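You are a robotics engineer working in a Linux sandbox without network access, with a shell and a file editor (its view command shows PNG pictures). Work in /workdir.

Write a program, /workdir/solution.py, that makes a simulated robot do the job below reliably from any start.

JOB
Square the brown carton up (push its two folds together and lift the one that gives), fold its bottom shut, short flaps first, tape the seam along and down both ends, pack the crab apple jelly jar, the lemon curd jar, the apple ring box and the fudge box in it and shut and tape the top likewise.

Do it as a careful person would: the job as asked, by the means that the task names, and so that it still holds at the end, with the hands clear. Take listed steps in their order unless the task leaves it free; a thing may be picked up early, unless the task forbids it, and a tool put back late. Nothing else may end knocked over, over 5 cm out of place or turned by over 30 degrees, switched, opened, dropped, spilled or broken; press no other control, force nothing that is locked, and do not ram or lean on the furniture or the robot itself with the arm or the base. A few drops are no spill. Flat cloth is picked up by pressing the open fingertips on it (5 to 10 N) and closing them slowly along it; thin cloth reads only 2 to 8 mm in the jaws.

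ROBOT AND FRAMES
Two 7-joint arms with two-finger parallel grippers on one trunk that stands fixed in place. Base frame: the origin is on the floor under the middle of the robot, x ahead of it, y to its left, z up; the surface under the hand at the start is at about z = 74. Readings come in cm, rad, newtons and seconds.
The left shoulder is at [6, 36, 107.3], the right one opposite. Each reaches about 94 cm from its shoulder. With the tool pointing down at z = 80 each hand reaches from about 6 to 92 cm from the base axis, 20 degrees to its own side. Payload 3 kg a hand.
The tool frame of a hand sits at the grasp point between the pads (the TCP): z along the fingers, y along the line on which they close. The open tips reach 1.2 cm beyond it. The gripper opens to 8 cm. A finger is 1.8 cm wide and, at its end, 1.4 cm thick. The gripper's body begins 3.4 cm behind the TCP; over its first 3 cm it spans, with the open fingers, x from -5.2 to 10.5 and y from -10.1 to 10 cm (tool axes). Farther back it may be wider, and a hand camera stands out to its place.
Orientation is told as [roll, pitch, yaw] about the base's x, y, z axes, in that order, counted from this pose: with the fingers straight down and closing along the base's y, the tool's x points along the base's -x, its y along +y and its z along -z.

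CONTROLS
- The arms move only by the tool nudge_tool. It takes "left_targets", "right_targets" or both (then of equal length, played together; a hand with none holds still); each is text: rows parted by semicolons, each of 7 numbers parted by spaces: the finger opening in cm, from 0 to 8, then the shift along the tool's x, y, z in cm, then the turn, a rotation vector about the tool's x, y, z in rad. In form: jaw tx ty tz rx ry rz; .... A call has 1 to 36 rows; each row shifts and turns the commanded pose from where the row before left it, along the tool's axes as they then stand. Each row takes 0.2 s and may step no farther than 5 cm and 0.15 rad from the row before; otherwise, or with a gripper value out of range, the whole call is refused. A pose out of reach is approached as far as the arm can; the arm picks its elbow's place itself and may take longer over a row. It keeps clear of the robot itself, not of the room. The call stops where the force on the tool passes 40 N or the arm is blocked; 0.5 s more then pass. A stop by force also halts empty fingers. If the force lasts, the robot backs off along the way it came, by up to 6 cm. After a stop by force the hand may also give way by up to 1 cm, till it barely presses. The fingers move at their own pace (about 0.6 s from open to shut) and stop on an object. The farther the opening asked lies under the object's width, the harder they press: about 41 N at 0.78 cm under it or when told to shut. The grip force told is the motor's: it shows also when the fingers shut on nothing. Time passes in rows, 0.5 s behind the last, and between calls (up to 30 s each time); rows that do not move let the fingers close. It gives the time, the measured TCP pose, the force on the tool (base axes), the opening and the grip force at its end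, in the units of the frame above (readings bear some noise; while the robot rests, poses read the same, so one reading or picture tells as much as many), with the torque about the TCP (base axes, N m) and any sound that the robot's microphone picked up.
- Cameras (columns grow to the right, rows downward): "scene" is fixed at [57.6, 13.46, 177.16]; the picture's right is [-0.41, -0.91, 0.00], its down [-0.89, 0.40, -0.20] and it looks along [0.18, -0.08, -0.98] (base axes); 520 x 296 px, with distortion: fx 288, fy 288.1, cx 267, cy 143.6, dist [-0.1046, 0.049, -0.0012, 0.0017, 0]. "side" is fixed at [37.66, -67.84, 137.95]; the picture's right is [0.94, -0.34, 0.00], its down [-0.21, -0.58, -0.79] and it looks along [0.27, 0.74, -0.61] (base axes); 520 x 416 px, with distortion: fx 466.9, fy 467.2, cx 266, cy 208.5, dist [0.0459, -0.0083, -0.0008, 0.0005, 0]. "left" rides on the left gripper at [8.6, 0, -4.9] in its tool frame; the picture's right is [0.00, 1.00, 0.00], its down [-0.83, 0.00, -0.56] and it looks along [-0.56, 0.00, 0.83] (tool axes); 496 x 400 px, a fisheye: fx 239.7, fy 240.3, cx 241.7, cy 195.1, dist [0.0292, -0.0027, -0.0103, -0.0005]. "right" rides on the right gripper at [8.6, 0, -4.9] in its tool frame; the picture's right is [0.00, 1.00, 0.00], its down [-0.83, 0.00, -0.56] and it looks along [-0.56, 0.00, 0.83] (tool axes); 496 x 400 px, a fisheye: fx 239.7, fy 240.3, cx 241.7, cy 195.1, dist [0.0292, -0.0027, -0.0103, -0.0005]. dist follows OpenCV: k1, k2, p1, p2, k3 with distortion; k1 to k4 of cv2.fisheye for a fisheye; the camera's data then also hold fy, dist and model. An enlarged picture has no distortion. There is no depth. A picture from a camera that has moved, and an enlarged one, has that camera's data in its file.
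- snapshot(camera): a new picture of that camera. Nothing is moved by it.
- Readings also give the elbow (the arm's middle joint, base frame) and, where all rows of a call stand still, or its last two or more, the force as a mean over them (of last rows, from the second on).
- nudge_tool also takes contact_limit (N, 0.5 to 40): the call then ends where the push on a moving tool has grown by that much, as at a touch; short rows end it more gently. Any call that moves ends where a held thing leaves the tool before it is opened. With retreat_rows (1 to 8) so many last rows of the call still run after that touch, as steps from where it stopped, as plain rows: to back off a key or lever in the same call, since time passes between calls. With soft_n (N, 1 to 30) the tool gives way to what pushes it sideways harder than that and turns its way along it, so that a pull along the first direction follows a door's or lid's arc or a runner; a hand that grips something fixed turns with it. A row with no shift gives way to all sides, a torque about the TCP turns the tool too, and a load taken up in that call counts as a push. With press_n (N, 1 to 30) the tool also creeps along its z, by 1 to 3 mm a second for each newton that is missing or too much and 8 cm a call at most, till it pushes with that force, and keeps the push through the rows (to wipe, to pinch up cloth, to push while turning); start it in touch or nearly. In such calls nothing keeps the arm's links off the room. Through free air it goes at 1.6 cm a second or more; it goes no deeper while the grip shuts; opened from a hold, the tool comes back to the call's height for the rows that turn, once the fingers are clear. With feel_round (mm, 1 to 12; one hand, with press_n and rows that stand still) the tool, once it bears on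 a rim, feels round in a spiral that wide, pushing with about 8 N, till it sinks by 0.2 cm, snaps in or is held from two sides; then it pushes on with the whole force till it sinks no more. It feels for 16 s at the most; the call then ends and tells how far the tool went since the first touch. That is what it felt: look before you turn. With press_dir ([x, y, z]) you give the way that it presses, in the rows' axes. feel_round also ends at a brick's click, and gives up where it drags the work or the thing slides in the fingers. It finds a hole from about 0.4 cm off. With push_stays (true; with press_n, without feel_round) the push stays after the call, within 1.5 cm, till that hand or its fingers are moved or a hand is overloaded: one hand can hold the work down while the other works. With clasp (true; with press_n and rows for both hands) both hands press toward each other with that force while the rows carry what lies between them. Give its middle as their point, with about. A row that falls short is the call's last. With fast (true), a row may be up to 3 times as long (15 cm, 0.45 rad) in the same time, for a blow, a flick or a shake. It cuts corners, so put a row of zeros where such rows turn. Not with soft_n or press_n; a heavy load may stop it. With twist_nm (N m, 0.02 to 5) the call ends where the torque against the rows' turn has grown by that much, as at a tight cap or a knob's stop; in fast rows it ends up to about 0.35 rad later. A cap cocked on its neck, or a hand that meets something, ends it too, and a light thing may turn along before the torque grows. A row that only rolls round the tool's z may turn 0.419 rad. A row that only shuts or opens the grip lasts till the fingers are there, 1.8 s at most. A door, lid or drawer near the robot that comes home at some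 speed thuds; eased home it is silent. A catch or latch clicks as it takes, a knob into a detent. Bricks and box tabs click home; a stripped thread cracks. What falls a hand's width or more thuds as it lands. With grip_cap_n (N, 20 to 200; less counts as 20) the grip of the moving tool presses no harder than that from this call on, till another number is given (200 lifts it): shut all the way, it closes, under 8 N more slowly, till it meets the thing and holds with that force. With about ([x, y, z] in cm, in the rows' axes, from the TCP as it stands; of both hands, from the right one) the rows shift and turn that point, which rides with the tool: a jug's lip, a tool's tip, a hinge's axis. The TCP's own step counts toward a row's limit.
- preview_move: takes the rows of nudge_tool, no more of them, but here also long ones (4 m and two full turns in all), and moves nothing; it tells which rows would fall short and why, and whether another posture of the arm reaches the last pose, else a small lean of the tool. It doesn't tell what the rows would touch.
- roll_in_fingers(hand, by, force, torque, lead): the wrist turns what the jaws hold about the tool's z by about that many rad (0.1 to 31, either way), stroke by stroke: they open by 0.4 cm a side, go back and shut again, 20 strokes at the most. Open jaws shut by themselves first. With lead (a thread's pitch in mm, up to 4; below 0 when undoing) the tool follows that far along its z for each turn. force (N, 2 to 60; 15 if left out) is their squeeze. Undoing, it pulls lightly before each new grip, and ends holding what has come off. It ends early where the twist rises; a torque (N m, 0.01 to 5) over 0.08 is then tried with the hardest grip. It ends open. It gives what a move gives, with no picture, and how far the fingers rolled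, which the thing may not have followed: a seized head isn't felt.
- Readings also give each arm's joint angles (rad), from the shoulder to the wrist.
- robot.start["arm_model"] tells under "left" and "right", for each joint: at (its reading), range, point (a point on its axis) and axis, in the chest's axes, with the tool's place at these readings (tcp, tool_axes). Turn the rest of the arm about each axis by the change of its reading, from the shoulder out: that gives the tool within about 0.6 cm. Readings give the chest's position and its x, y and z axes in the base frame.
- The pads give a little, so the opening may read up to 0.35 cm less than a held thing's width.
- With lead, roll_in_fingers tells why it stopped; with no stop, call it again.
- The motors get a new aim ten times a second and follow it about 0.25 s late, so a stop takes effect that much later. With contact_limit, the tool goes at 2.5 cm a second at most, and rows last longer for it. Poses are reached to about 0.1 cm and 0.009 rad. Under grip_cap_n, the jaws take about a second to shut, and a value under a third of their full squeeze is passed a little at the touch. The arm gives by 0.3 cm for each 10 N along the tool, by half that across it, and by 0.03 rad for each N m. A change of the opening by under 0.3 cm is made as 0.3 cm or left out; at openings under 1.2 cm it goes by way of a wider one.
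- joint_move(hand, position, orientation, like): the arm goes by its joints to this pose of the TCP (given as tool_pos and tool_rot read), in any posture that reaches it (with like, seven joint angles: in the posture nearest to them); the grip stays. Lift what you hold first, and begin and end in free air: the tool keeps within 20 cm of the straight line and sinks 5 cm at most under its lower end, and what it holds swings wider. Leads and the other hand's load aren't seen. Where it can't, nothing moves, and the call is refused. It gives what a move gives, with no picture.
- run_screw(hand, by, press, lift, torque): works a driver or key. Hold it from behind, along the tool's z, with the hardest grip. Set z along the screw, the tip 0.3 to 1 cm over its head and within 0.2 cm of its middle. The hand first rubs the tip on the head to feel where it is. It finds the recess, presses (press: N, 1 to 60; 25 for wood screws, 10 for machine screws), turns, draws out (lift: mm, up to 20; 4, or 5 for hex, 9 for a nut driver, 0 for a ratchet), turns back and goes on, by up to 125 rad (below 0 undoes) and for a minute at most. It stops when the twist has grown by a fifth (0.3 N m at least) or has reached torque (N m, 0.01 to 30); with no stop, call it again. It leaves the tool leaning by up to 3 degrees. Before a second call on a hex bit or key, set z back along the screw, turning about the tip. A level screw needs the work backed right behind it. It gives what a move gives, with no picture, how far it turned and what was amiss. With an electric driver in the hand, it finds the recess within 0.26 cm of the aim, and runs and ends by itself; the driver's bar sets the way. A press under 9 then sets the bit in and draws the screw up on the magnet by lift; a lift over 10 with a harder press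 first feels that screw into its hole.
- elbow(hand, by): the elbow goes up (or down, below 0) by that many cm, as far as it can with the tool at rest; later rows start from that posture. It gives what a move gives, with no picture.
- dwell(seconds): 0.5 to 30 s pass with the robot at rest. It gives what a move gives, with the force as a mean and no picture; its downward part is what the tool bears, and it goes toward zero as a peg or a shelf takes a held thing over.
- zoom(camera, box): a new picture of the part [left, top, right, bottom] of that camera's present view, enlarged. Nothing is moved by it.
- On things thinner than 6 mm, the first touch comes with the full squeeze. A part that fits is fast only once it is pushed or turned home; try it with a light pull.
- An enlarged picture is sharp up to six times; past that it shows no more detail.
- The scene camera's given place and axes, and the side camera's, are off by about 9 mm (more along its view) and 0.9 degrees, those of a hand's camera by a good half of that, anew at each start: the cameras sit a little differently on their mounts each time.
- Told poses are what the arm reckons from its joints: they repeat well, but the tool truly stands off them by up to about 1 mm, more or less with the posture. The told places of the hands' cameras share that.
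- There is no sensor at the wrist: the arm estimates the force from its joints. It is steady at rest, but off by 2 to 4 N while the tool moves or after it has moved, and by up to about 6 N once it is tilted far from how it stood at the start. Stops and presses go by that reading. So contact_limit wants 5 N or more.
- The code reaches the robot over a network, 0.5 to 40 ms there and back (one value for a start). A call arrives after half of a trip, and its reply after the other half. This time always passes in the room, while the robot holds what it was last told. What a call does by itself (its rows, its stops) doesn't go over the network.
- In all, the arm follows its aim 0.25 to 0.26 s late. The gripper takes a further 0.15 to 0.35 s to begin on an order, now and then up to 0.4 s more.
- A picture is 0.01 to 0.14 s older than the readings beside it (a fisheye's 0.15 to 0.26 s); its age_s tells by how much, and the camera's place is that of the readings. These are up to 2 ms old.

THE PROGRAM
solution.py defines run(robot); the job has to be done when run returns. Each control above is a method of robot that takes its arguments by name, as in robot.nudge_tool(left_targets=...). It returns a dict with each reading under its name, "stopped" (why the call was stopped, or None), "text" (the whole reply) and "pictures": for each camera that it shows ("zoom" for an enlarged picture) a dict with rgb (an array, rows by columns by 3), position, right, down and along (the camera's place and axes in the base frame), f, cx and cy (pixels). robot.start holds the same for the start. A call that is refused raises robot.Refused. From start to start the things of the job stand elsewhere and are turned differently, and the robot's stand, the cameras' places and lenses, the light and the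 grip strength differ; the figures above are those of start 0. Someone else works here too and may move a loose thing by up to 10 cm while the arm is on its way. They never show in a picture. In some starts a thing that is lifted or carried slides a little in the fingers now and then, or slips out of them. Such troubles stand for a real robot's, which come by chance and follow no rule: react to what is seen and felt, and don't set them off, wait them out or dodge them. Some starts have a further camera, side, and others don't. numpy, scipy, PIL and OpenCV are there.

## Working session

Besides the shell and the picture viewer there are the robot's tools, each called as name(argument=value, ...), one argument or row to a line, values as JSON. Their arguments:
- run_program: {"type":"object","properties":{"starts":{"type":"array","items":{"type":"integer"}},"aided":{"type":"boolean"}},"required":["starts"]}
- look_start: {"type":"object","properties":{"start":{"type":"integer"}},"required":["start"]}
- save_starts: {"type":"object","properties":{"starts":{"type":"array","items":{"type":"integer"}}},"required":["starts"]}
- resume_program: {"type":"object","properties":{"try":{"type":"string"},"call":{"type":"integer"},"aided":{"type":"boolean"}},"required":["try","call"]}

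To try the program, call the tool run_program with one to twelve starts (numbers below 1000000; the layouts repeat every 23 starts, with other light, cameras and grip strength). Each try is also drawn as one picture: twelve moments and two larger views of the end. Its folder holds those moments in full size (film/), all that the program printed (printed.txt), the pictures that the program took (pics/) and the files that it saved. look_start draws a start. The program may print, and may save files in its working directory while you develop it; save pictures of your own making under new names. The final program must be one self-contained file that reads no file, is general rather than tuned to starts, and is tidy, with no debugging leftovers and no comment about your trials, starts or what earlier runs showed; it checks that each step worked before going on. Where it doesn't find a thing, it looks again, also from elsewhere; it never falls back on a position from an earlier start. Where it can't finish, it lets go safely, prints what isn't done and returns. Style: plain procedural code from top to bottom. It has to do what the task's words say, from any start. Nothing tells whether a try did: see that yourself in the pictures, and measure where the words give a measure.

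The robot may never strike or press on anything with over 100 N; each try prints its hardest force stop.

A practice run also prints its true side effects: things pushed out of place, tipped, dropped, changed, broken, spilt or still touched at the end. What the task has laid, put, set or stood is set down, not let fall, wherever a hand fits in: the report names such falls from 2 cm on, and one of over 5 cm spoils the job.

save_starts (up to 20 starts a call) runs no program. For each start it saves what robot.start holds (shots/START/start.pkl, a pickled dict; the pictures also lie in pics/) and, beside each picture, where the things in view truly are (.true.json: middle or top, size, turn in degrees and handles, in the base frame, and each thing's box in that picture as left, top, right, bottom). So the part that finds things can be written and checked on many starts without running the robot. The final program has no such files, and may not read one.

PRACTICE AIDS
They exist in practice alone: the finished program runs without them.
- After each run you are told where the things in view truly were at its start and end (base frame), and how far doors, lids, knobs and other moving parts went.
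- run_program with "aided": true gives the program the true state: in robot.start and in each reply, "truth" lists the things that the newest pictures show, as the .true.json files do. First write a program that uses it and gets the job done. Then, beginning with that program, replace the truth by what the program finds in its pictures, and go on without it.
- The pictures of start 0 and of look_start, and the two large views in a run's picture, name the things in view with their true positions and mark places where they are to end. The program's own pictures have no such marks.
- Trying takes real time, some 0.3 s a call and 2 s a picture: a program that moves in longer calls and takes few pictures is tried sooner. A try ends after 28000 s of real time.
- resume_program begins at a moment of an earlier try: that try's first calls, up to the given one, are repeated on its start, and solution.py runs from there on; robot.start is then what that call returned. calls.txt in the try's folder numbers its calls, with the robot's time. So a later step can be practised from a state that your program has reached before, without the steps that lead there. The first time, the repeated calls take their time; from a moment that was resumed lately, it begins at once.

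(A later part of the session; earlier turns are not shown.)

run_program(
  starts=[121,122,123,124,125,126,127,128],
  aided=true,
)

```text
start 121: the program ran to its end; ended at 72 s after 56 calls; force stops 0; side effects: none; picture: runs/069_start121/film.png
truly, at the start (base frame, cm): brown carton middle [73.1, 16.9, 74.2], turned -83.0 degrees; crab apple jelly jar middle [53.3, 22.6, 77.1], turned -68.0 degrees; brown carton inside top [69.0, 16.4, 81.8], turned -83.0 degrees; lemon curd jar middle [61.5, -12.8, 77.1], turned -172.0 degrees; apple ring box middle [65.3, 38.0, 77.0], turned 84.0 degrees; fudge box middle [72.8, -14.9, 76.0], turned -88.0 degrees; brown carton back bottom flap middle [66.3, 1.0, 75.1], turned to 0.0 degrees (shut 90.0, open 0.0); brown carton right bottom flap middle [67.0, -1.9, 74.4], turned to -0.0 degrees (shut 90.0, open 0.0); brown carton left bottom flap middle [64.6, 18.9, 74.8], turned to 0.0 degrees (shut 90.0, open 0.0); brown carton front bottom flap middle [64.6, 15.9, 74.2], turned to 0.0 degrees (shut 90.0, open 0.0); brown carton left wall middle [72.8, 19.9, 74.8], turned to 2.0 degrees (shut 90.0, open 0.0); brown carton back wall middle [74.9, 2.0, 75.1], turned to 178.0 degrees (shut 90.0, open 0.0); brown carton right wall middle [75.2, -1.0, 74.4], turned to 2.0 degrees (shut 90.0, open 0.0); brown carton left top flap middle [81.0, 20.8, 74.8], turned to 0.0 degrees (shut 90.0, open 0.0)
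truly, at the end (base frame, cm): brown carton middle [73.1, 16.9, 74.2], turned -83.0 degrees; crab apple jelly jar middle [53.3, 22.6, 77.1], turned -68.0 degrees; brown carton inside top [69.0, 16.4, 81.8], turned -83.0 degrees; lemon curd jar middle [61.5, -12.8, 77.1], turned -172.0 degrees; apple ring box middle [65.3, 38.0, 77.0], turned 84.0 degrees; fudge box middle [72.8, -14.9, 76.0], turned -88.0 degrees; brown carton left bottom flap middle [64.6, 18.9, 74.8], turned to 0.0 degrees (shut 90.0, open 0.0); brown carton front bottom flap middle [64.6, 15.9, 74.2], turned to 0.0 degrees (shut 90.0, open 0.0); brown carton left wall middle [72.8, 19.9, 74.8], turned to 2.0 degrees (shut 90.0, open 0.0); brown carton left top flap middle [81.0, 20.8, 74.8], turned to 0.0 degrees (shut 90.0, open 0.0); brown carton front top flap middle [81.7, 17.9, 74.2], turned to 0.0 degrees (shut 90.0, open 0.0); brown carton back bottom flap middle [66.3, 1.0, 75.1], turned to 0.0 degrees (shut 90.0, open 0.0)
truly, parts that move: brown carton back bottom flap turns from 90 (shut) to 0 (open) degrees: 0 at the start, 0 to 0 on the way, 0 at the end; brown carton right bottom flap turns from 90 (shut) to 0 (open) degrees: -0 at the start, -0 to -0 on the way, -0 at the end; brown carton left bottom flap turns from 90 (shut) to 0 (open) degrees: 0 at the start, 0 to 0 on the way, 0 at the end; brown carton front bottom flap turns from 90 (shut) to 0 (open) degrees: 0 at the start, 0 to 0 on the way, 0 at the end; brown carton left wall turns from 90 (shut) to 0 (open) degrees: 2 at the start, 2 to 2 on the way, 2 at the end; brown carton back wall turns from 90 (shut) to 0 (open) degrees: 178 at the start, 178 to 178 on the way, 178 at the end; brown carton right wall turns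 from 90 (shut) to 0 (open) degrees: 2 at the start, 2 to 2 on the way, 2 at the end; brown carton left top flap turns from 90 (shut) to 0 (open) degrees: 0 at the start, 0 to 0 on the way, 0 at the end
t58 Stopped: the crab apple jelly jar is not to be found.
t72 Not done: square the carton up, fold its bottom shut, tape its bottom, pack the fudge box,

start 122: the program ran to its end; ended at 1044 s after 440 calls; force stops 0; side effects: none; picture: runs/069_start122/film.png
truly, at the start (base frame, cm): brown carton middle [71.0, 1.0, 74.2], turned -80.0 degrees; crab apple jelly jar middle [59.2, 18.8, 77.1], turned -79.0 degrees; brown carton inside top [66.9, 0.3, 81.8], turned -80.0 degrees; lemon curd jar middle [84.0, -28.2, 77.1], turned 51.0 degrees; apple ring box middle [69.8, 17.9, 77.0], turned 44.0 degrees; fudge box middle [71.9, -42.3, 76.0], turned 120.0 degrees; brown carton back bottom flap middle [65.1, -15.2, 75.1], turned to 0.0 degrees (shut 90.0, open 0.0); brown carton left bottom flap middle [62.4, 2.6, 74.8], turned to 0.0 degrees (shut 90.0, open 0.0); brown carton back wall middle [73.6, -13.7, 75.1], turned to 178.0 degrees (shut 90.0, open 0.0); red tape gun middle [77.1, 35.1, 76.9], turned -22.0 degrees; brown carton left wall middle [70.5, 4.0, 74.8], turned to 2.0 degrees (shut 90.0, open 0.0); brown carton front bottom flap middle [62.5, -0.4, 74.2], turned to 0.0 degrees (shut 90.0, open 0.0); brown carton back top flap middle [82.1, -12.2, 75.1], turned to 0.0 degrees (shut 90.0, open 0.0); brown carton left top flap middle [78.6, 5.4, 74.8], turned to 0.0 degrees (shut 90.0, open 0.0); brown carton front top flap middle [79.5, 2.5, 74.2], turned to 0.0 degrees (shut 90.0, open 0.0)
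truly, at the end (base frame, cm): brown carton middle [73.7, -6.2, 79.0], turned -139.0 degrees; crab apple jelly jar middle [66.7, -6.7, 77.8], turned -84.0 degrees; brown carton inside top [68.6, -0.4, 74.8], turned -139.0 degrees; lemon curd jar middle [62.3, -1.5, 77.8], turned 179.0 degrees; apple ring box middle [73.9, 2.4, 77.7], turned -49.0 degrees; fudge box middle [68.1, 0.3, 76.3], turned 131.0 degrees; brown carton right top flap middle [63.1, -5.0, 83.4], turned to 89.8 degrees (shut 90.0, open 0.0); brown carton right wall middle [60.3, -7.6, 79.0], turned to 87.5 degrees (shut 90.0, open 0.0); brown carton back top flap middle [65.6, 2.1, 83.8], turned to 90.1 degrees (shut 90.0, open 0.0); brown carton back wall middle [63.1, 5.0, 79.0], turned to 92.5 degrees (shut 90.0, open 0.0); red tape gun middle [77.2, 34.9, 76.9], turned -20.0 degrees; brown carton front top flap middle [71.2, -3.3, 83.8], turned to 90.1 degrees (shut 90.0, open 0.0); brown carton left top flap middle [73.7, 3.8, 83.4], turned to 89.8 degrees (shut 90.0, open 0.0); brown carton left wall middle [76.5, 6.4, 79.0], turned to 87.5 degrees (shut 90.0, open 0.0); brown carton back bottom flap middle [65.6, 2.1, 74.2], turned to 90.0 degrees (shut 90.0, open 0.0); brown carton front bottom flap middle [71.2, -3.3, 74.2], turned to 90.0 degrees (shut 90.0, open 0.0)
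truly, parts that move: brown carton back bottom flap turns from 90 (shut) to 0 (open) degrees: 0 at the start, -1.9 to 90.3 on the way, 90 at the end; brown carton left bottom flap turns from 90 (shut) to 0 (open) degrees: 0 at the start, 0 to 113.3 on the way, 89.7 at the end; brown carton back wall turns from 90 (shut) to 0 (open) degrees: 178 at the start, 45 to 178 on the way, 92.5 at the end; brown carton left wall turns from 90 (shut) to 0 (open) degrees: 2 at the start, 2 to 135 on the way, 87.5 at the end; brown carton front bottom flap turns from 90 (shut) to 0 (open) degrees: 0 at the start, -0.8 to 90.3 on the way, 90 at the end; brown carton back top flap turns from 90 (shut) to 0 (open) degrees: 0 at the start, -125.8 to 90.3 on the way, 90.1 at the end; brown carton left top flap turns from 90 (shut) to 0 (open) degrees: 0 at the start, -122.8 to 104.5 on the way, 89.8 at the end; brown carton front top flap turns from 90 (shut) to 0 (open) degrees: 0 at the start, -123.5 to 90.3 on the way, 90.1 at the end
t1044 The carton is packed and taped.

start 123: the program ran to its end; ended at 1098 s after 475 calls; force stops 0; side effects: none; picture: runs/069_start123/film.png
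truly, at the start (base frame, cm): brown carton middle [72.4, 6.5, 74.2], turned -89.0 degrees; crab apple jelly jar middle [65.0, 28.1, 77.1], turned -50.0 degrees; brown carton inside top [68.2, 6.5, 81.8], turned -89.0 degrees; lemon curd jar middle [72.6, -29.3, 77.1], turned -41.0 degrees; apple ring box middle [90.3, 26.2, 77.0], turned 1.0 degrees; fudge box middle [89.9, -23.3, 76.0], turned 60.0 degrees; brown carton right bottom flap middle [64.4, -11.6, 74.4], turned to -0.0 degrees (shut 90.0, open 0.0); brown carton back bottom flap middle [64.0, -8.6, 75.1], turned to 0.0 degrees (shut 90.0, open 0.0); brown carton right wall middle [72.6, -11.5, 74.4], turned to 2.0 degrees (shut 90.0, open 0.0); brown carton back wall middle [72.6, -8.4, 75.1], turned to 178.0 degrees (shut 90.0, open 0.0); brown carton left bottom flap middle [64.1, 9.4, 74.8], turned to 0.0 degrees (shut 90.0, open 0.0); brown carton front bottom flap middle [63.8, 6.4, 74.2], turned to 0.0 degrees (shut 90.0, open 0.0); brown carton right top flap middle [80.9, -11.3, 74.4], turned to -0.0 degrees (shut 90.0, open 0.0); brown carton back top flap middle [81.2, -8.3, 75.1], turned to 0.0 degrees (shut 90.0, open 0.0); brown carton left wall middle [72.4, 9.6, 74.8], turned to 2.0 degrees (shut 90.0, open 0.0); red tape gun middle [75.5, 41.2, 76.9], turned -2.0 degrees
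truly, at the end (base frame, cm): brown carton middle [72.7, -7.5, 79.0], turned -141.0 degrees; crab apple jelly jar middle [65.6, -7.4, 77.8], turned -48.0 degrees; brown carton inside top [67.9, -1.6, 74.8], turned -141.0 degrees; lemon curd jar middle [61.7, -2.8, 77.8], turned 71.0 degrees; apple ring box middle [72.9, 1.2, 77.7], turned -52.0 degrees; fudge box middle [67.5, -0.8, 76.3], turned -51.0 degrees; brown carton right top flap middle [62.3, -6.0, 83.4], turned to 89.7 degrees (shut 90.0, open 0.0); brown carton right wall middle [59.4, -8.5, 79.0], turned to 88.2 degrees (shut 90.0, open 0.0); brown carton front top flap middle [70.3, -4.6, 83.8], turned to 90.0 degrees (shut 90.0, open 0.0); brown carton back top flap middle [65.1, 1.1, 83.8], turned to 89.9 degrees (shut 90.0, open 0.0); brown carton back wall middle [62.7, 4.1, 79.0], turned to 91.8 degrees (shut 90.0, open 0.0); red tape gun middle [75.9, 41.1, 76.9], turned -1.0 degrees; brown carton left top flap middle [73.1, 2.5, 83.4], turned to 89.7 degrees (shut 90.0, open 0.0); brown carton left wall middle [76.0, 5.0, 79.0], turned to 88.2 degrees (shut 90.0, open 0.0); brown carton front bottom flap middle [70.3, -4.6, 74.2], turned to 90.0 degrees (shut 90.0, open 0.0); brown carton back bottom flap middle [65.1, 1.1, 74.2], turned to 90.0 degrees (shut 90.0, open 0.0)
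truly, parts that move: brown carton right bottom flap turns from 90 (shut) to 0 (open) degrees: -0 at the start, -0 to 116.8 on the way, 89.7 at the end; brown carton back bottom flap turns from 90 (shut) to 0 (open) degrees: 0 at the start, -1.6 to 90.3 on the way, 90 at the end; brown carton right wall turns from 90 (shut) to 0 (open) degrees: 2 at the start, 2 to 135 on the way, 88.2 at the end; brown carton back wall turns from 90 (shut) to 0 (open) degrees: 178 at the start, 45 to 178 on the way, 91.8 at the end; brown carton left bottom flap turns from 90 (shut) to 0 (open) degrees: 0 at the start, 0 to 117.9 on the way, 89.7 at the end; brown carton front bottom flap turns from 90 (shut) to 0 (open) degrees: 0 at the start, -1.8 to 90.4 on the way, 90 at the end; brown carton right top flap turns from 90 (shut) to 0 (open) degrees: -0 at the start, -125.3 to 103.1 on the way, 89.7 at the end; brown carton back top flap turns from 90 (shut) to 0 (open) degrees: 0 at the start, -125.6 to 90.3 on the way, 89.9 at the end
t359 Trouble: stopped in row 4 (left hand): the held thing left the tool; the commanded pose is
t1098 The carton is packed and taped.

start 124: the program ran to its end; ended at 1102 s after 474 calls; force stops 0; side effects: none; picture: runs/069_start124/film.png
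truly, at the start (base frame, cm): brown carton middle [68.4, 6.2, 74.2], turned -87.0 degrees; crab apple jelly jar middle [72.7, 26.3, 77.1], turned 41.0 degrees; brown carton inside top [64.2, 5.9, 81.8], turned -87.0 degrees; lemon curd jar middle [61.5, -22.2, 77.1], turned 28.0 degrees; apple ring box middle [58.9, 24.0, 77.0], turned -86.0 degrees; fudge box middle [73.7, -23.5, 76.0], turned 1.0 degrees; brown carton back bottom flap middle [60.6, -9.3, 75.1], turned to 0.0 degrees (shut 90.0, open 0.0); brown carton left bottom flap middle [60.0, 8.7, 74.8], turned to 0.0 degrees (shut 90.0, open 0.0); brown carton right wall middle [69.3, -11.8, 74.4], turned to 2.0 degrees (shut 90.0, open 0.0); brown carton front bottom flap middle [59.8, 5.7, 74.2], turned to 0.0 degrees (shut 90.0, open 0.0); brown carton back wall middle [69.2, -8.8, 75.1], turned to 178.0 degrees (shut 90.0, open 0.0); brown carton left wall middle [68.2, 9.2, 74.8], turned to 2.0 degrees (shut 90.0, open 0.0); brown carton right top flap middle [77.6, -11.4, 74.4], turned to -0.0 degrees (shut 90.0, open 0.0); brown carton back top flap middle [77.8, -8.3, 75.1], turned to 0.0 degrees (shut 90.0, open 0.0); brown carton left top flap middle [76.5, 9.6, 74.8], turned to 0.0 degrees (shut 90.0, open 0.0); red tape gun middle [75.6, 43.4, 76.9], turned 8.0 degrees
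truly, at the end (base frame, cm): brown carton middle [72.8, -6.9, 79.0], turned -142.0 degrees; crab apple jelly jar middle [65.8, -6.6, 77.8], turned 17.0 degrees; brown carton inside top [68.1, -0.8, 74.8], turned -142.0 degrees; lemon curd jar middle [61.7, -1.8, 77.8], turned 138.0 degrees; apple ring box middle [73.1, 2.1, 77.7], turned -52.0 degrees; fudge box middle [67.5, 0.2, 76.3], turned -51.0 degrees; brown carton right top flap middle [62.3, -5.1, 83.4], turned to 89.7 degrees (shut 90.0, open 0.0); brown carton right wall middle [59.4, -7.6, 79.0], turned to 87.5 degrees (shut 90.0, open 0.0); brown carton back top flap middle [65.2, 1.8, 83.8], turned to 89.9 degrees (shut 90.0, open 0.0); brown carton front top flap middle [70.4, -3.9, 83.8], turned to 90.0 degrees (shut 90.0, open 0.0); brown carton back wall middle [62.8, 4.9, 79.0], turned to 92.5 degrees (shut 90.0, open 0.0); brown carton left top flap middle [73.3, 3.1, 83.4], turned to 89.7 degrees (shut 90.0, open 0.0); red tape gun middle [75.6, 43.3, 76.9], turned 11.0 degrees; brown carton left wall middle [76.2, 5.6, 79.0], turned to 87.5 degrees (shut 90.0, open 0.0); brown carton back bottom flap middle [65.2, 1.8, 74.2], turned to 90.0 degrees (shut 90.0, open 0.0); brown carton front bottom flap middle [70.4, -3.9, 74.2], turned to 90.0 degrees (shut 90.0, open 0.0)
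truly, parts that move: brown carton back bottom flap turns from 90 (shut) to 0 (open) degrees: 0 at the start, -1.5 to 90.3 on the way, 90 at the end; brown carton left bottom flap turns from 90 (shut) to 0 (open) degrees: 0 at the start, 0 to 114 on the way, 89.7 at the end; brown carton right wall turns from 90 (shut) to 0 (open) degrees: 2 at the start, 2 to 135 on the way, 87.5 at the end; brown carton front bottom flap turns from 90 (shut) to 0 (open) degrees: 0 at the start, -2.1 to 90.3 on the way, 90 at the end; brown carton back wall turns from 90 (shut) to 0 (open) degrees: 178 at the start, 45 to 178 on the way, 92.5 at the end; brown carton left wall turns from 90 (shut) to 0 (open) degrees: 2 at the start, 2 to 135 on the way, 87.5 at the end; brown carton right top flap turns from 90 (shut) to 0 (open) degrees: -0 at the start, -125 to 103.5 on the way, 89.7 at the end; brown carton back top flap turns from 90 (shut) to 0 (open) degrees: 0 at the start, -125.4 to 90.3 on the way, 89.9 at the end
t919 Trouble: stopped in row 10 (left hand): the held thing left the tool; the commanded pose i
t1102 The carton is packed and taped.

start 125: the program ran to its end; ended at 170 s after 106 calls; force stops 0; side effects: none; picture: runs/069_start125/film.png
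truly, at the start (base frame, cm): brown carton middle [67.3, 1.0, 74.2], turned -77.0 degrees; crab apple jelly jar middle [64.2, 31.7, 77.1], turned 142.0 degrees; brown carton inside top [63.2, 0.0, 81.8], turned -77.0 degrees; lemon curd jar middle [60.4, -32.0, 77.1], turned 33.0 degrees; apple ring box middle [91.9, 22.9, 77.0], turned 94.0 degrees; fudge box middle [79.2, -31.5, 76.0], turned -68.0 degrees; brown carton left bottom flap middle [58.6, 2.1, 74.8], turned to 0.0 degrees (shut 90.0, open 0.0); brown carton left wall middle [66.6, 3.9, 74.8], turned to 2.0 degrees (shut 90.0, open 0.0); brown carton back bottom flap middle [62.3, -15.6, 75.1], turned to 0.0 degrees (shut 90.0, open 0.0); brown carton front bottom flap middle [58.9, -1.0, 74.2], turned to 0.0 degrees (shut 90.0, open 0.0); brown carton back wall middle [70.7, -13.6, 75.1], turned to 178.0 degrees (shut 90.0, open 0.0); brown carton left top flap middle [74.7, 5.8, 74.8], turned to 0.0 degrees (shut 90.0, open 0.0); brown carton front top flap middle [75.7, 2.9, 74.2], turned to 0.0 degrees (shut 90.0, open 0.0); brown carton back top flap middle [79.1, -11.7, 75.1], turned to 0.0 degrees (shut 90.0, open 0.0)
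truly, at the end (base frame, cm): crab apple jelly jar middle [64.2, 31.7, 77.1], turned 142.0 degrees; brown carton inside top [63.2, 0.0, 81.8], turned -77.0 degrees; lemon curd jar middle [65.1, -50.0, 77.1], turned 19.0 degrees; apple ring box middle [96.3, 24.1, 77.0], turned 68.0 degrees; fudge box middle [69.1, -61.9, 76.0], turned 0.0 degrees; brown carton back bottom flap middle [62.3, -15.6, 75.1], turned to 0.0 degrees (shut 90.0, open 0.0); brown carton back wall middle [70.7, -13.6, 75.1], turned to 178.0 degrees (shut 90.0, open 0.0); brown carton left bottom flap middle [58.6, 2.1, 74.8], turned to 0.0 degrees (shut 90.0, open 0.0); brown carton left wall middle [66.6, 3.9, 74.8], turned to 2.0 degrees (shut 90.0, open 0.0); brown carton back top flap middle [79.1, -11.7, 75.1], turned to 0.0 degrees (shut 90.0, open 0.0); brown carton front bottom flap middle [58.9, -1.0, 74.2], turned to 0.0 degrees (shut 90.0, open 0.0); brown carton left top flap middle [74.7, 5.8, 74.8], turned to 0.0 degrees (shut 90.0, open 0.0); red tape gun middle [85.8, 39.9, 76.9], turned -4.0 degrees
truly, parts that move: brown carton left bottom flap turns from 90 (shut) to 0 (open) degrees: 0 at the start, 0 to 0 on the way, 0 at the end; brown carton left wall turns from 90 (shut) to 0 (open) degrees: 2 at the start, 2 to 2 on the way, 2 at the end; brown carton back bottom flap turns from 90 (shut) to 0 (open) degrees: 0 at the start, 0 to 0 on the way, 0 at the end; brown carton front bottom flap turns from 90 (shut) to 0 (open) degrees: 0 at the start, 0 to 0 on the way, 0 at the end; brown carton back wall turns from 90 (shut) to 0 (open) degrees: 178 at the start, 178 to 178 on the way, 178 at the end; brown carton left top flap turns from 90 (shut) to 0 (open) degrees: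 0 at the start, 0 to 0 on the way, 0 at the end; brown carton front top flap turns from 90 (shut) to 0 (open) degrees: 0 at the start, 0 to 0 on the way, 0 at the end; brown carton back top flap turns from 90 (shut) to 0 (open) degrees: 0 at the start, 0 to 0 on the way, 0 at the end
t52 Trouble: stopped in row 4 (right hand): the held thing left the tool; the commanded pose i
t92 Trouble: stopped in row 3 (left hand): the held thing left the tool; the commanded pose is
t112 Trouble: left hand out of reach, approached as far as the arm can: row 3 (row 3: the arm i
t155 Stopped: the apple ring box cannot be moved out of the way.
t170 Not done: square the carton up, fold its bottom shut, tape its bottom, pack the fudge box,

start 126: the program ran to its end; ended at 1044 s after 451 calls; force stops 0; side effects: none; picture: runs/069_start126/film.png
truly, at the start (base frame, cm): brown carton middle [72.7, -8.7, 74.2], turned -88.0 degrees; crab apple jelly jar middle [60.7, 6.5, 77.1], turned 118.0 degrees; brown carton inside top [68.5, -8.8, 81.8], turned -88.0 degrees; lemon curd jar middle [63.8, -41.0, 77.1], turned -127.0 degrees; apple ring box middle [85.8, 15.0, 77.0], turned 17.0 degrees; fudge box middle [83.4, -40.4, 76.0], turned -101.0 degrees; brown carton left bottom flap middle [64.4, -6.0, 74.8], turned to 0.0 degrees (shut 90.0, open 0.0); red tape gun middle [77.9, 28.8, 76.9], turned 0.0 degrees; brown carton left wall middle [72.6, -5.7, 74.8], turned to 2.0 degrees (shut 90.0, open 0.0); brown carton front bottom flap middle [64.1, -9.0, 74.2], turned to 0.0 degrees (shut 90.0, open 0.0); brown carton left top flap middle [80.9, -5.4, 74.8], turned to 0.0 degrees (shut 90.0, open 0.0); brown carton front top flap middle [81.4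, -8.4, 74.2], turned to 0.0 degrees (shut 90.0, open 0.0)
truly, at the end (base frame, cm): brown carton middle [72.4, -6.6, 79.0], turned -141.0 degrees; crab apple jelly jar middle [65.6, -6.7, 77.8], turned 129.0 degrees; brown carton inside top [67.6, -0.6, 74.8], turned -141.0 degrees; lemon curd jar middle [61.0, -1.7, 77.8], turned -6.0 degrees; apple ring box middle [72.7, 2.2, 77.7], turned -52.0 degrees; fudge box middle [66.9, 0.1, 76.3], turned 129.0 degrees; brown carton right top flap middle [61.9, -5.0, 83.4], turned to 89.7 degrees (shut 90.0, open 0.0); brown carton right wall middle [59.0, -7.5, 79.0], turned to 87.5 degrees (shut 90.0, open 0.0); brown carton back top flap middle [64.7, 2.0, 83.8], turned to 90.0 degrees (shut 90.0, open 0.0); brown carton front top flap middle [70.0, -3.6, 83.8], turned to 90.0 degrees (shut 90.0, open 0.0); brown carton back wall middle [62.3, 5.0, 79.0], turned to 92.5 degrees (shut 90.0, open 0.0); red tape gun middle [78.1, 28.6, 76.9], turned 2.0 degrees; brown carton left top flap middle [72.8, 3.4, 83.4], turned to 89.7 degrees (shut 90.0, open 0.0); brown carton left wall middle [75.7, 5.9, 79.0], turned to 87.5 degrees (shut 90.0, open 0.0); brown carton back bottom flap middle [64.7, 2.0, 74.2], turned to 90.0 degrees (shut 90.0, open 0.0); brown carton front bottom flap middle [70.0, -3.6, 74.2], turned to 90.0 degrees (shut 90.0, open 0.0)
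truly, parts that move: brown carton left bottom flap turns from 90 (shut) to 0 (open) degrees: 0 at the start, 0 to 113.1 on the way, 89.7 at the end; brown carton left wall turns from 90 (shut) to 0 (open) degrees: 2 at the start, 2 to 135 on the way, 87.5 at the end; brown carton front bottom flap turns from 90 (shut) to 0 (open) degrees: 0 at the start, -1.5 to 90.4 on the way, 90 at the end; brown carton left top flap turns from 90 (shut) to 0 (open) degrees: 0 at the start, -123.6 to 101.4 on the way, 89.7 at the end; brown carton front top flap turns from 90 (shut) to 0 (open) degrees: 0 at the start, -124.2 to 90.3 on the way, 90 at the end; brown carton back bottom flap turns from 90 (shut) to 0 (open) degrees: 0 at the start, -1.5 to 90.3 on the way, 90 at the end; brown carton right bottom flap turns from 90 (shut) to 0 (open) degrees: -0 at the start, -0 to 116.2 on the way, 89.7 at the end; brown carton back wall turns from 90 (shut) to 0 (open) degrees: 178 at the start, 45 to 178 on the way, 92.5 at the end
t645 Trouble: stopped in row 4 (left hand): the held thing left the tool; the commanded pose is
t1044 The carton is packed and taped.

start 127: the program ran to its end; ended at 1035 s after 429 calls; force stops 0; side effects: none; picture: runs/069_start127/film.png
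truly, at the start (base frame, cm): brown carton middle [67.4, 3.3, 74.2], turned -83.0 degrees; crab apple jelly jar middle [75.8, 23.5, 77.1], turned 23.0 degrees; brown carton inside top [63.2, 2.8, 81.8], turned -83.0 degrees; lemon curd jar middle [65.5, -27.2, 77.1], turned -123.0 degrees; apple ring box middle [87.3, 23.4, 77.0], turned -167.0 degrees; fudge box middle [75.0, -30.3, 76.0], turned -118.0 degrees; brown carton back bottom flap middle [60.7, -12.7, 75.1], turned to 0.0 degrees (shut 90.0, open 0.0); brown carton back wall middle [69.3, -11.6, 75.1], turned to 178.0 degrees (shut 90.0, open 0.0); brown carton left bottom flap middle [58.8, 5.2, 74.8], turned to 0.0 degrees (shut 90.0, open 0.0); brown carton front bottom flap middle [58.8, 2.2, 74.2], turned to 0.0 degrees (shut 90.0, open 0.0); brown carton left wall middle [67.0, 6.3, 74.8], turned to 2.0 degrees (shut 90.0, open 0.0); brown carton back top flap middle [77.9, -10.5, 75.1], turned to 0.0 degrees (shut 90.0, open 0.0); brown carton left top flap middle [75.2, 7.3, 74.8], turned to 0.0 degrees (shut 90.0, open 0.0); brown carton front top flap middle [76.0, 4.4, 74.2], turned to 0.0 degrees (shut 90.0, open 0.0)
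truly, at the end (base frame, cm): brown carton middle [72.7, -6.7, 79.0], turned -141.0 degrees; crab apple jelly jar middle [66.1, -6.8, 77.8], turned 9.0 degrees; brown carton inside top [67.9, -0.8, 74.8], turned -141.0 degrees; lemon curd jar middle [61.3, -1.9, 77.8], turned -10.0 degrees; apple ring box middle [73.2, 1.9, 77.7], turned 130.0 degrees; fudge box middle [67.4, -0.1, 76.3], turned 129.0 degrees; brown carton right top flap middle [62.2, -5.2, 83.4], turned to 89.7 degrees (shut 90.0, open 0.0); brown carton right wall middle [59.4, -7.7, 79.0], turned to 87.5 degrees (shut 90.0, open 0.0); brown carton back top flap middle [65.0, 1.8, 83.8], turned to 89.9 degrees (shut 90.0, open 0.0); brown carton front top flap middle [70.3, -3.8, 83.8], turned to 89.9 degrees (shut 90.0, open 0.0); brown carton back wall middle [62.6, 4.8, 79.0], turned to 92.5 degrees (shut 90.0, open 0.0); brown carton left top flap middle [73.1, 3.2, 83.4], turned to 89.7 degrees (shut 90.0, open 0.0); brown carton left wall middle [76.0, 5.8, 79.0], turned to 87.5 degrees (shut 90.0, open 0.0); red tape gun middle [82.6, 38.5, 76.9], turned -2.0 degrees; brown carton back bottom flap middle [65.0, 1.8, 74.2], turned to 90.0 degrees (shut 90.0, open 0.0); brown carton front bottom flap middle [70.3, -3.8, 74.2], turned to 90.0 degrees (shut 90.0, open 0.0)
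truly, parts that move: brown carton back bottom flap turns from 90 (shut) to 0 (open) degrees: 0 at the start, -1.8 to 90.3 on the way, 90 at the end; brown carton back wall turns from 90 (shut) to 0 (open) degrees: 178 at the start, 45 to 178 on the way, 92.5 at the end; brown carton left bottom flap turns from 90 (shut) to 0 (open) degrees: 0 at the start, 0 to 113 on the way, 89.7 at the end; brown carton front bottom flap turns from 90 (shut) to 0 (open) degrees: 0 at the start, -1.8 to 90.3 on the way, 90 at the end; brown carton left wall turns from 90 (shut) to 0 (open) degrees: 2 at the start, 2 to 135 on the way, 87.5 at the end; brown carton back top flap turns from 90 (shut) to 0 (open) degrees: 0 at the start, -126.3 to 90.3 on the way, 89.9 at the end; brown carton left top flap turns from 90 (shut) to 0 (open) degrees: 0 at the start, -124.4 to 103.4 on the way, 89.7 at the end; brown carton front top flap turns from 90 (shut) to 0 (open) degrees: 0 at the start, -125.2 to 90.3 on the way, 89.9 at the end
t1035 The carton is packed and taped.

start 128: the program ran to its end; ended at 1019 s after 441 calls; force stops 0; side effects: none; picture: runs/069_start128/film.png
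truly, at the start (base frame, cm): crab apple jelly jar middle [83.2, 37.4, 77.1], turned 87.0 degrees; brown carton inside top [68.8, 17.5, 81.8], turned -90.0 degrees; lemon curd jar middle [64.6, -24.9, 77.1], turned 71.0 degrees; apple ring box middle [65.7, 35.6, 77.0], turned -43.0 degrees; fudge box middle [79.5, -18.8, 76.0], turned 10.0 degrees; brown carton right bottom flap middle [64.8, -0.5, 74.4], turned to -0.0 degrees (shut 90.0, open 0.0); brown carton back bottom flap middle [64.4, 2.5, 75.1], turned to 0.0 degrees (shut 90.0, open 0.0); brown carton right wall middle [73.0, -0.6, 74.4], turned to 2.0 degrees (shut 90.0, open 0.0); brown carton back wall middle [73.0, 2.5, 75.1], turned to 178.0 degrees (shut 90.0, open 0.0); brown carton left bottom flap middle [64.8, 20.5, 74.8], turned to 0.0 degrees (shut 90.0, open 0.0); brown carton front bottom flap middle [64.4, 17.5, 74.2], turned to 0.0 degrees (shut 90.0, open 0.0); brown carton right top flap middle [81.2, -0.5, 74.4], turned to -0.0 degrees (shut 90.0, open 0.0); brown carton back top flap middle [81.6, 2.5, 75.1], turned to 0.0 degrees (shut 90.0, open 0.0); brown carton left wall middle [73.0, 20.5, 74.8], turned to 2.0 degrees (shut 90.0, open 0.0)
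truly, at the end (base frame, cm): brown carton middle [73.4, -5.9, 79.0], turned -139.0 degrees; crab apple jelly jar middle [66.3, -6.2, 77.8], turned 61.0 degrees; brown carton inside top [68.3, -0.2, 74.8], turned -139.0 degrees; lemon curd jar middle [62.0, -1.4, 77.8], turned -175.0 degrees; apple ring box middle [73.3, 3.1, 77.7], turned -47.0 degrees; fudge box middle [67.7, 0.9, 76.3], turned -48.0 degrees; brown carton right top flap middle [62.9, -4.8, 83.4], turned to 89.7 degrees (shut 90.0, open 0.0); brown carton right wall middle [60.1, -7.4, 79.0], turned to 87.5 degrees (shut 90.0, open 0.0); brown carton back top flap middle [65.3, 2.3, 83.8], turned to 89.9 degrees (shut 90.0, open 0.0); brown carton back wall middle [62.8, 5.2, 79.0], turned to 92.5 degrees (shut 90.0, open 0.0); brown carton front top flap middle [70.9, -3.1, 83.8], turned to 90.0 degrees (shut 90.0, open 0.0); brown carton left top flap middle [73.4, 4.1, 83.4], turned to 89.7 degrees (shut 90.0, open 0.0); red tape gun middle [73.2, 49.0, 76.9], turned 2.0 degrees; brown carton right bottom flap middle [62.9, -4.8, 74.5], turned to 89.7 degrees (shut 90.0, open 0.0); brown carton left wall middle [76.1, 6.7, 79.0], turned to 87.5 degrees (shut 90.0, open 0.0); brown carton back bottom flap middle [65.3, 2.3, 74.2], turned to 90.0 degrees (shut 90.0, open 0.0)
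truly, parts that move: brown carton right bottom flap turns from 90 (shut) to 0 (open) degrees: -0 at the start, -0 to 116.7 on the way, 89.7 at the end; brown carton back bottom flap turns from 90 (shut) to 0 (open) degrees: 0 at the start, -1.4 to 90.3 on the way, 90 at the end; brown carton right wall turns from 90 (shut) to 0 (open) degrees: 2 at the start, 2 to 135 on the way, 87.5 at the end; brown carton back wall turns from 90 (shut) to 0 (open) degrees: 178 at the start, 45 to 178 on the way, 92.5 at the end; brown carton left bottom flap turns from 90 (shut) to 0 (open) degrees: 0 at the start, 0 to 113.8 on the way, 89.7 at the end; brown carton front bottom flap turns from 90 (shut) to 0 (open) degrees: 0 at the start, -3.5 to 90.3 on the way, 90 at the end; brown carton right top flap turns from 90 (shut) to 0 (open) degrees: -0 at the start, -125.6 to 101.4 on the way, 89.7 at the end; brown carton back top flap turns from 90 (shut) to 0 (open) degrees: 0 at the start, -127 to 90.3 on the way, 89.9 at the end
t51 Trouble: the apple ring box is not between the fingers
t1019 The carton is packed and taped.
```

```bash
cd /workdir; wc -l src/*.py solution.py; ls runs | tail -20
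```

```text
   293 src/a_motion.py
   222 src/b2_find.py
   222 src/b_vision.py
   644 src/c_steps.py
   120 src/dbg.py
    32 src/main.py
    13 src/t1.py
    10 src/t10.py
    28 src/t11.py
    14 src/t2.py
    16 src/t3.py
    16 src/t4.py
    11 src/t5.py
    12 src/t6.py
    19 src/t7.py
    19 src/t8.py
    10 src/t9.py
  1533 solution.py
  3234 total
066_start110
066_start111
066_start112
067_start113
067_start114
067_start115
067_start116
067_start117
067_start118
067_start119
067_start120
068_start116
069_start121
069_start122
069_start123
069_start124
069_start125
069_start126
069_start127
069_start128
```

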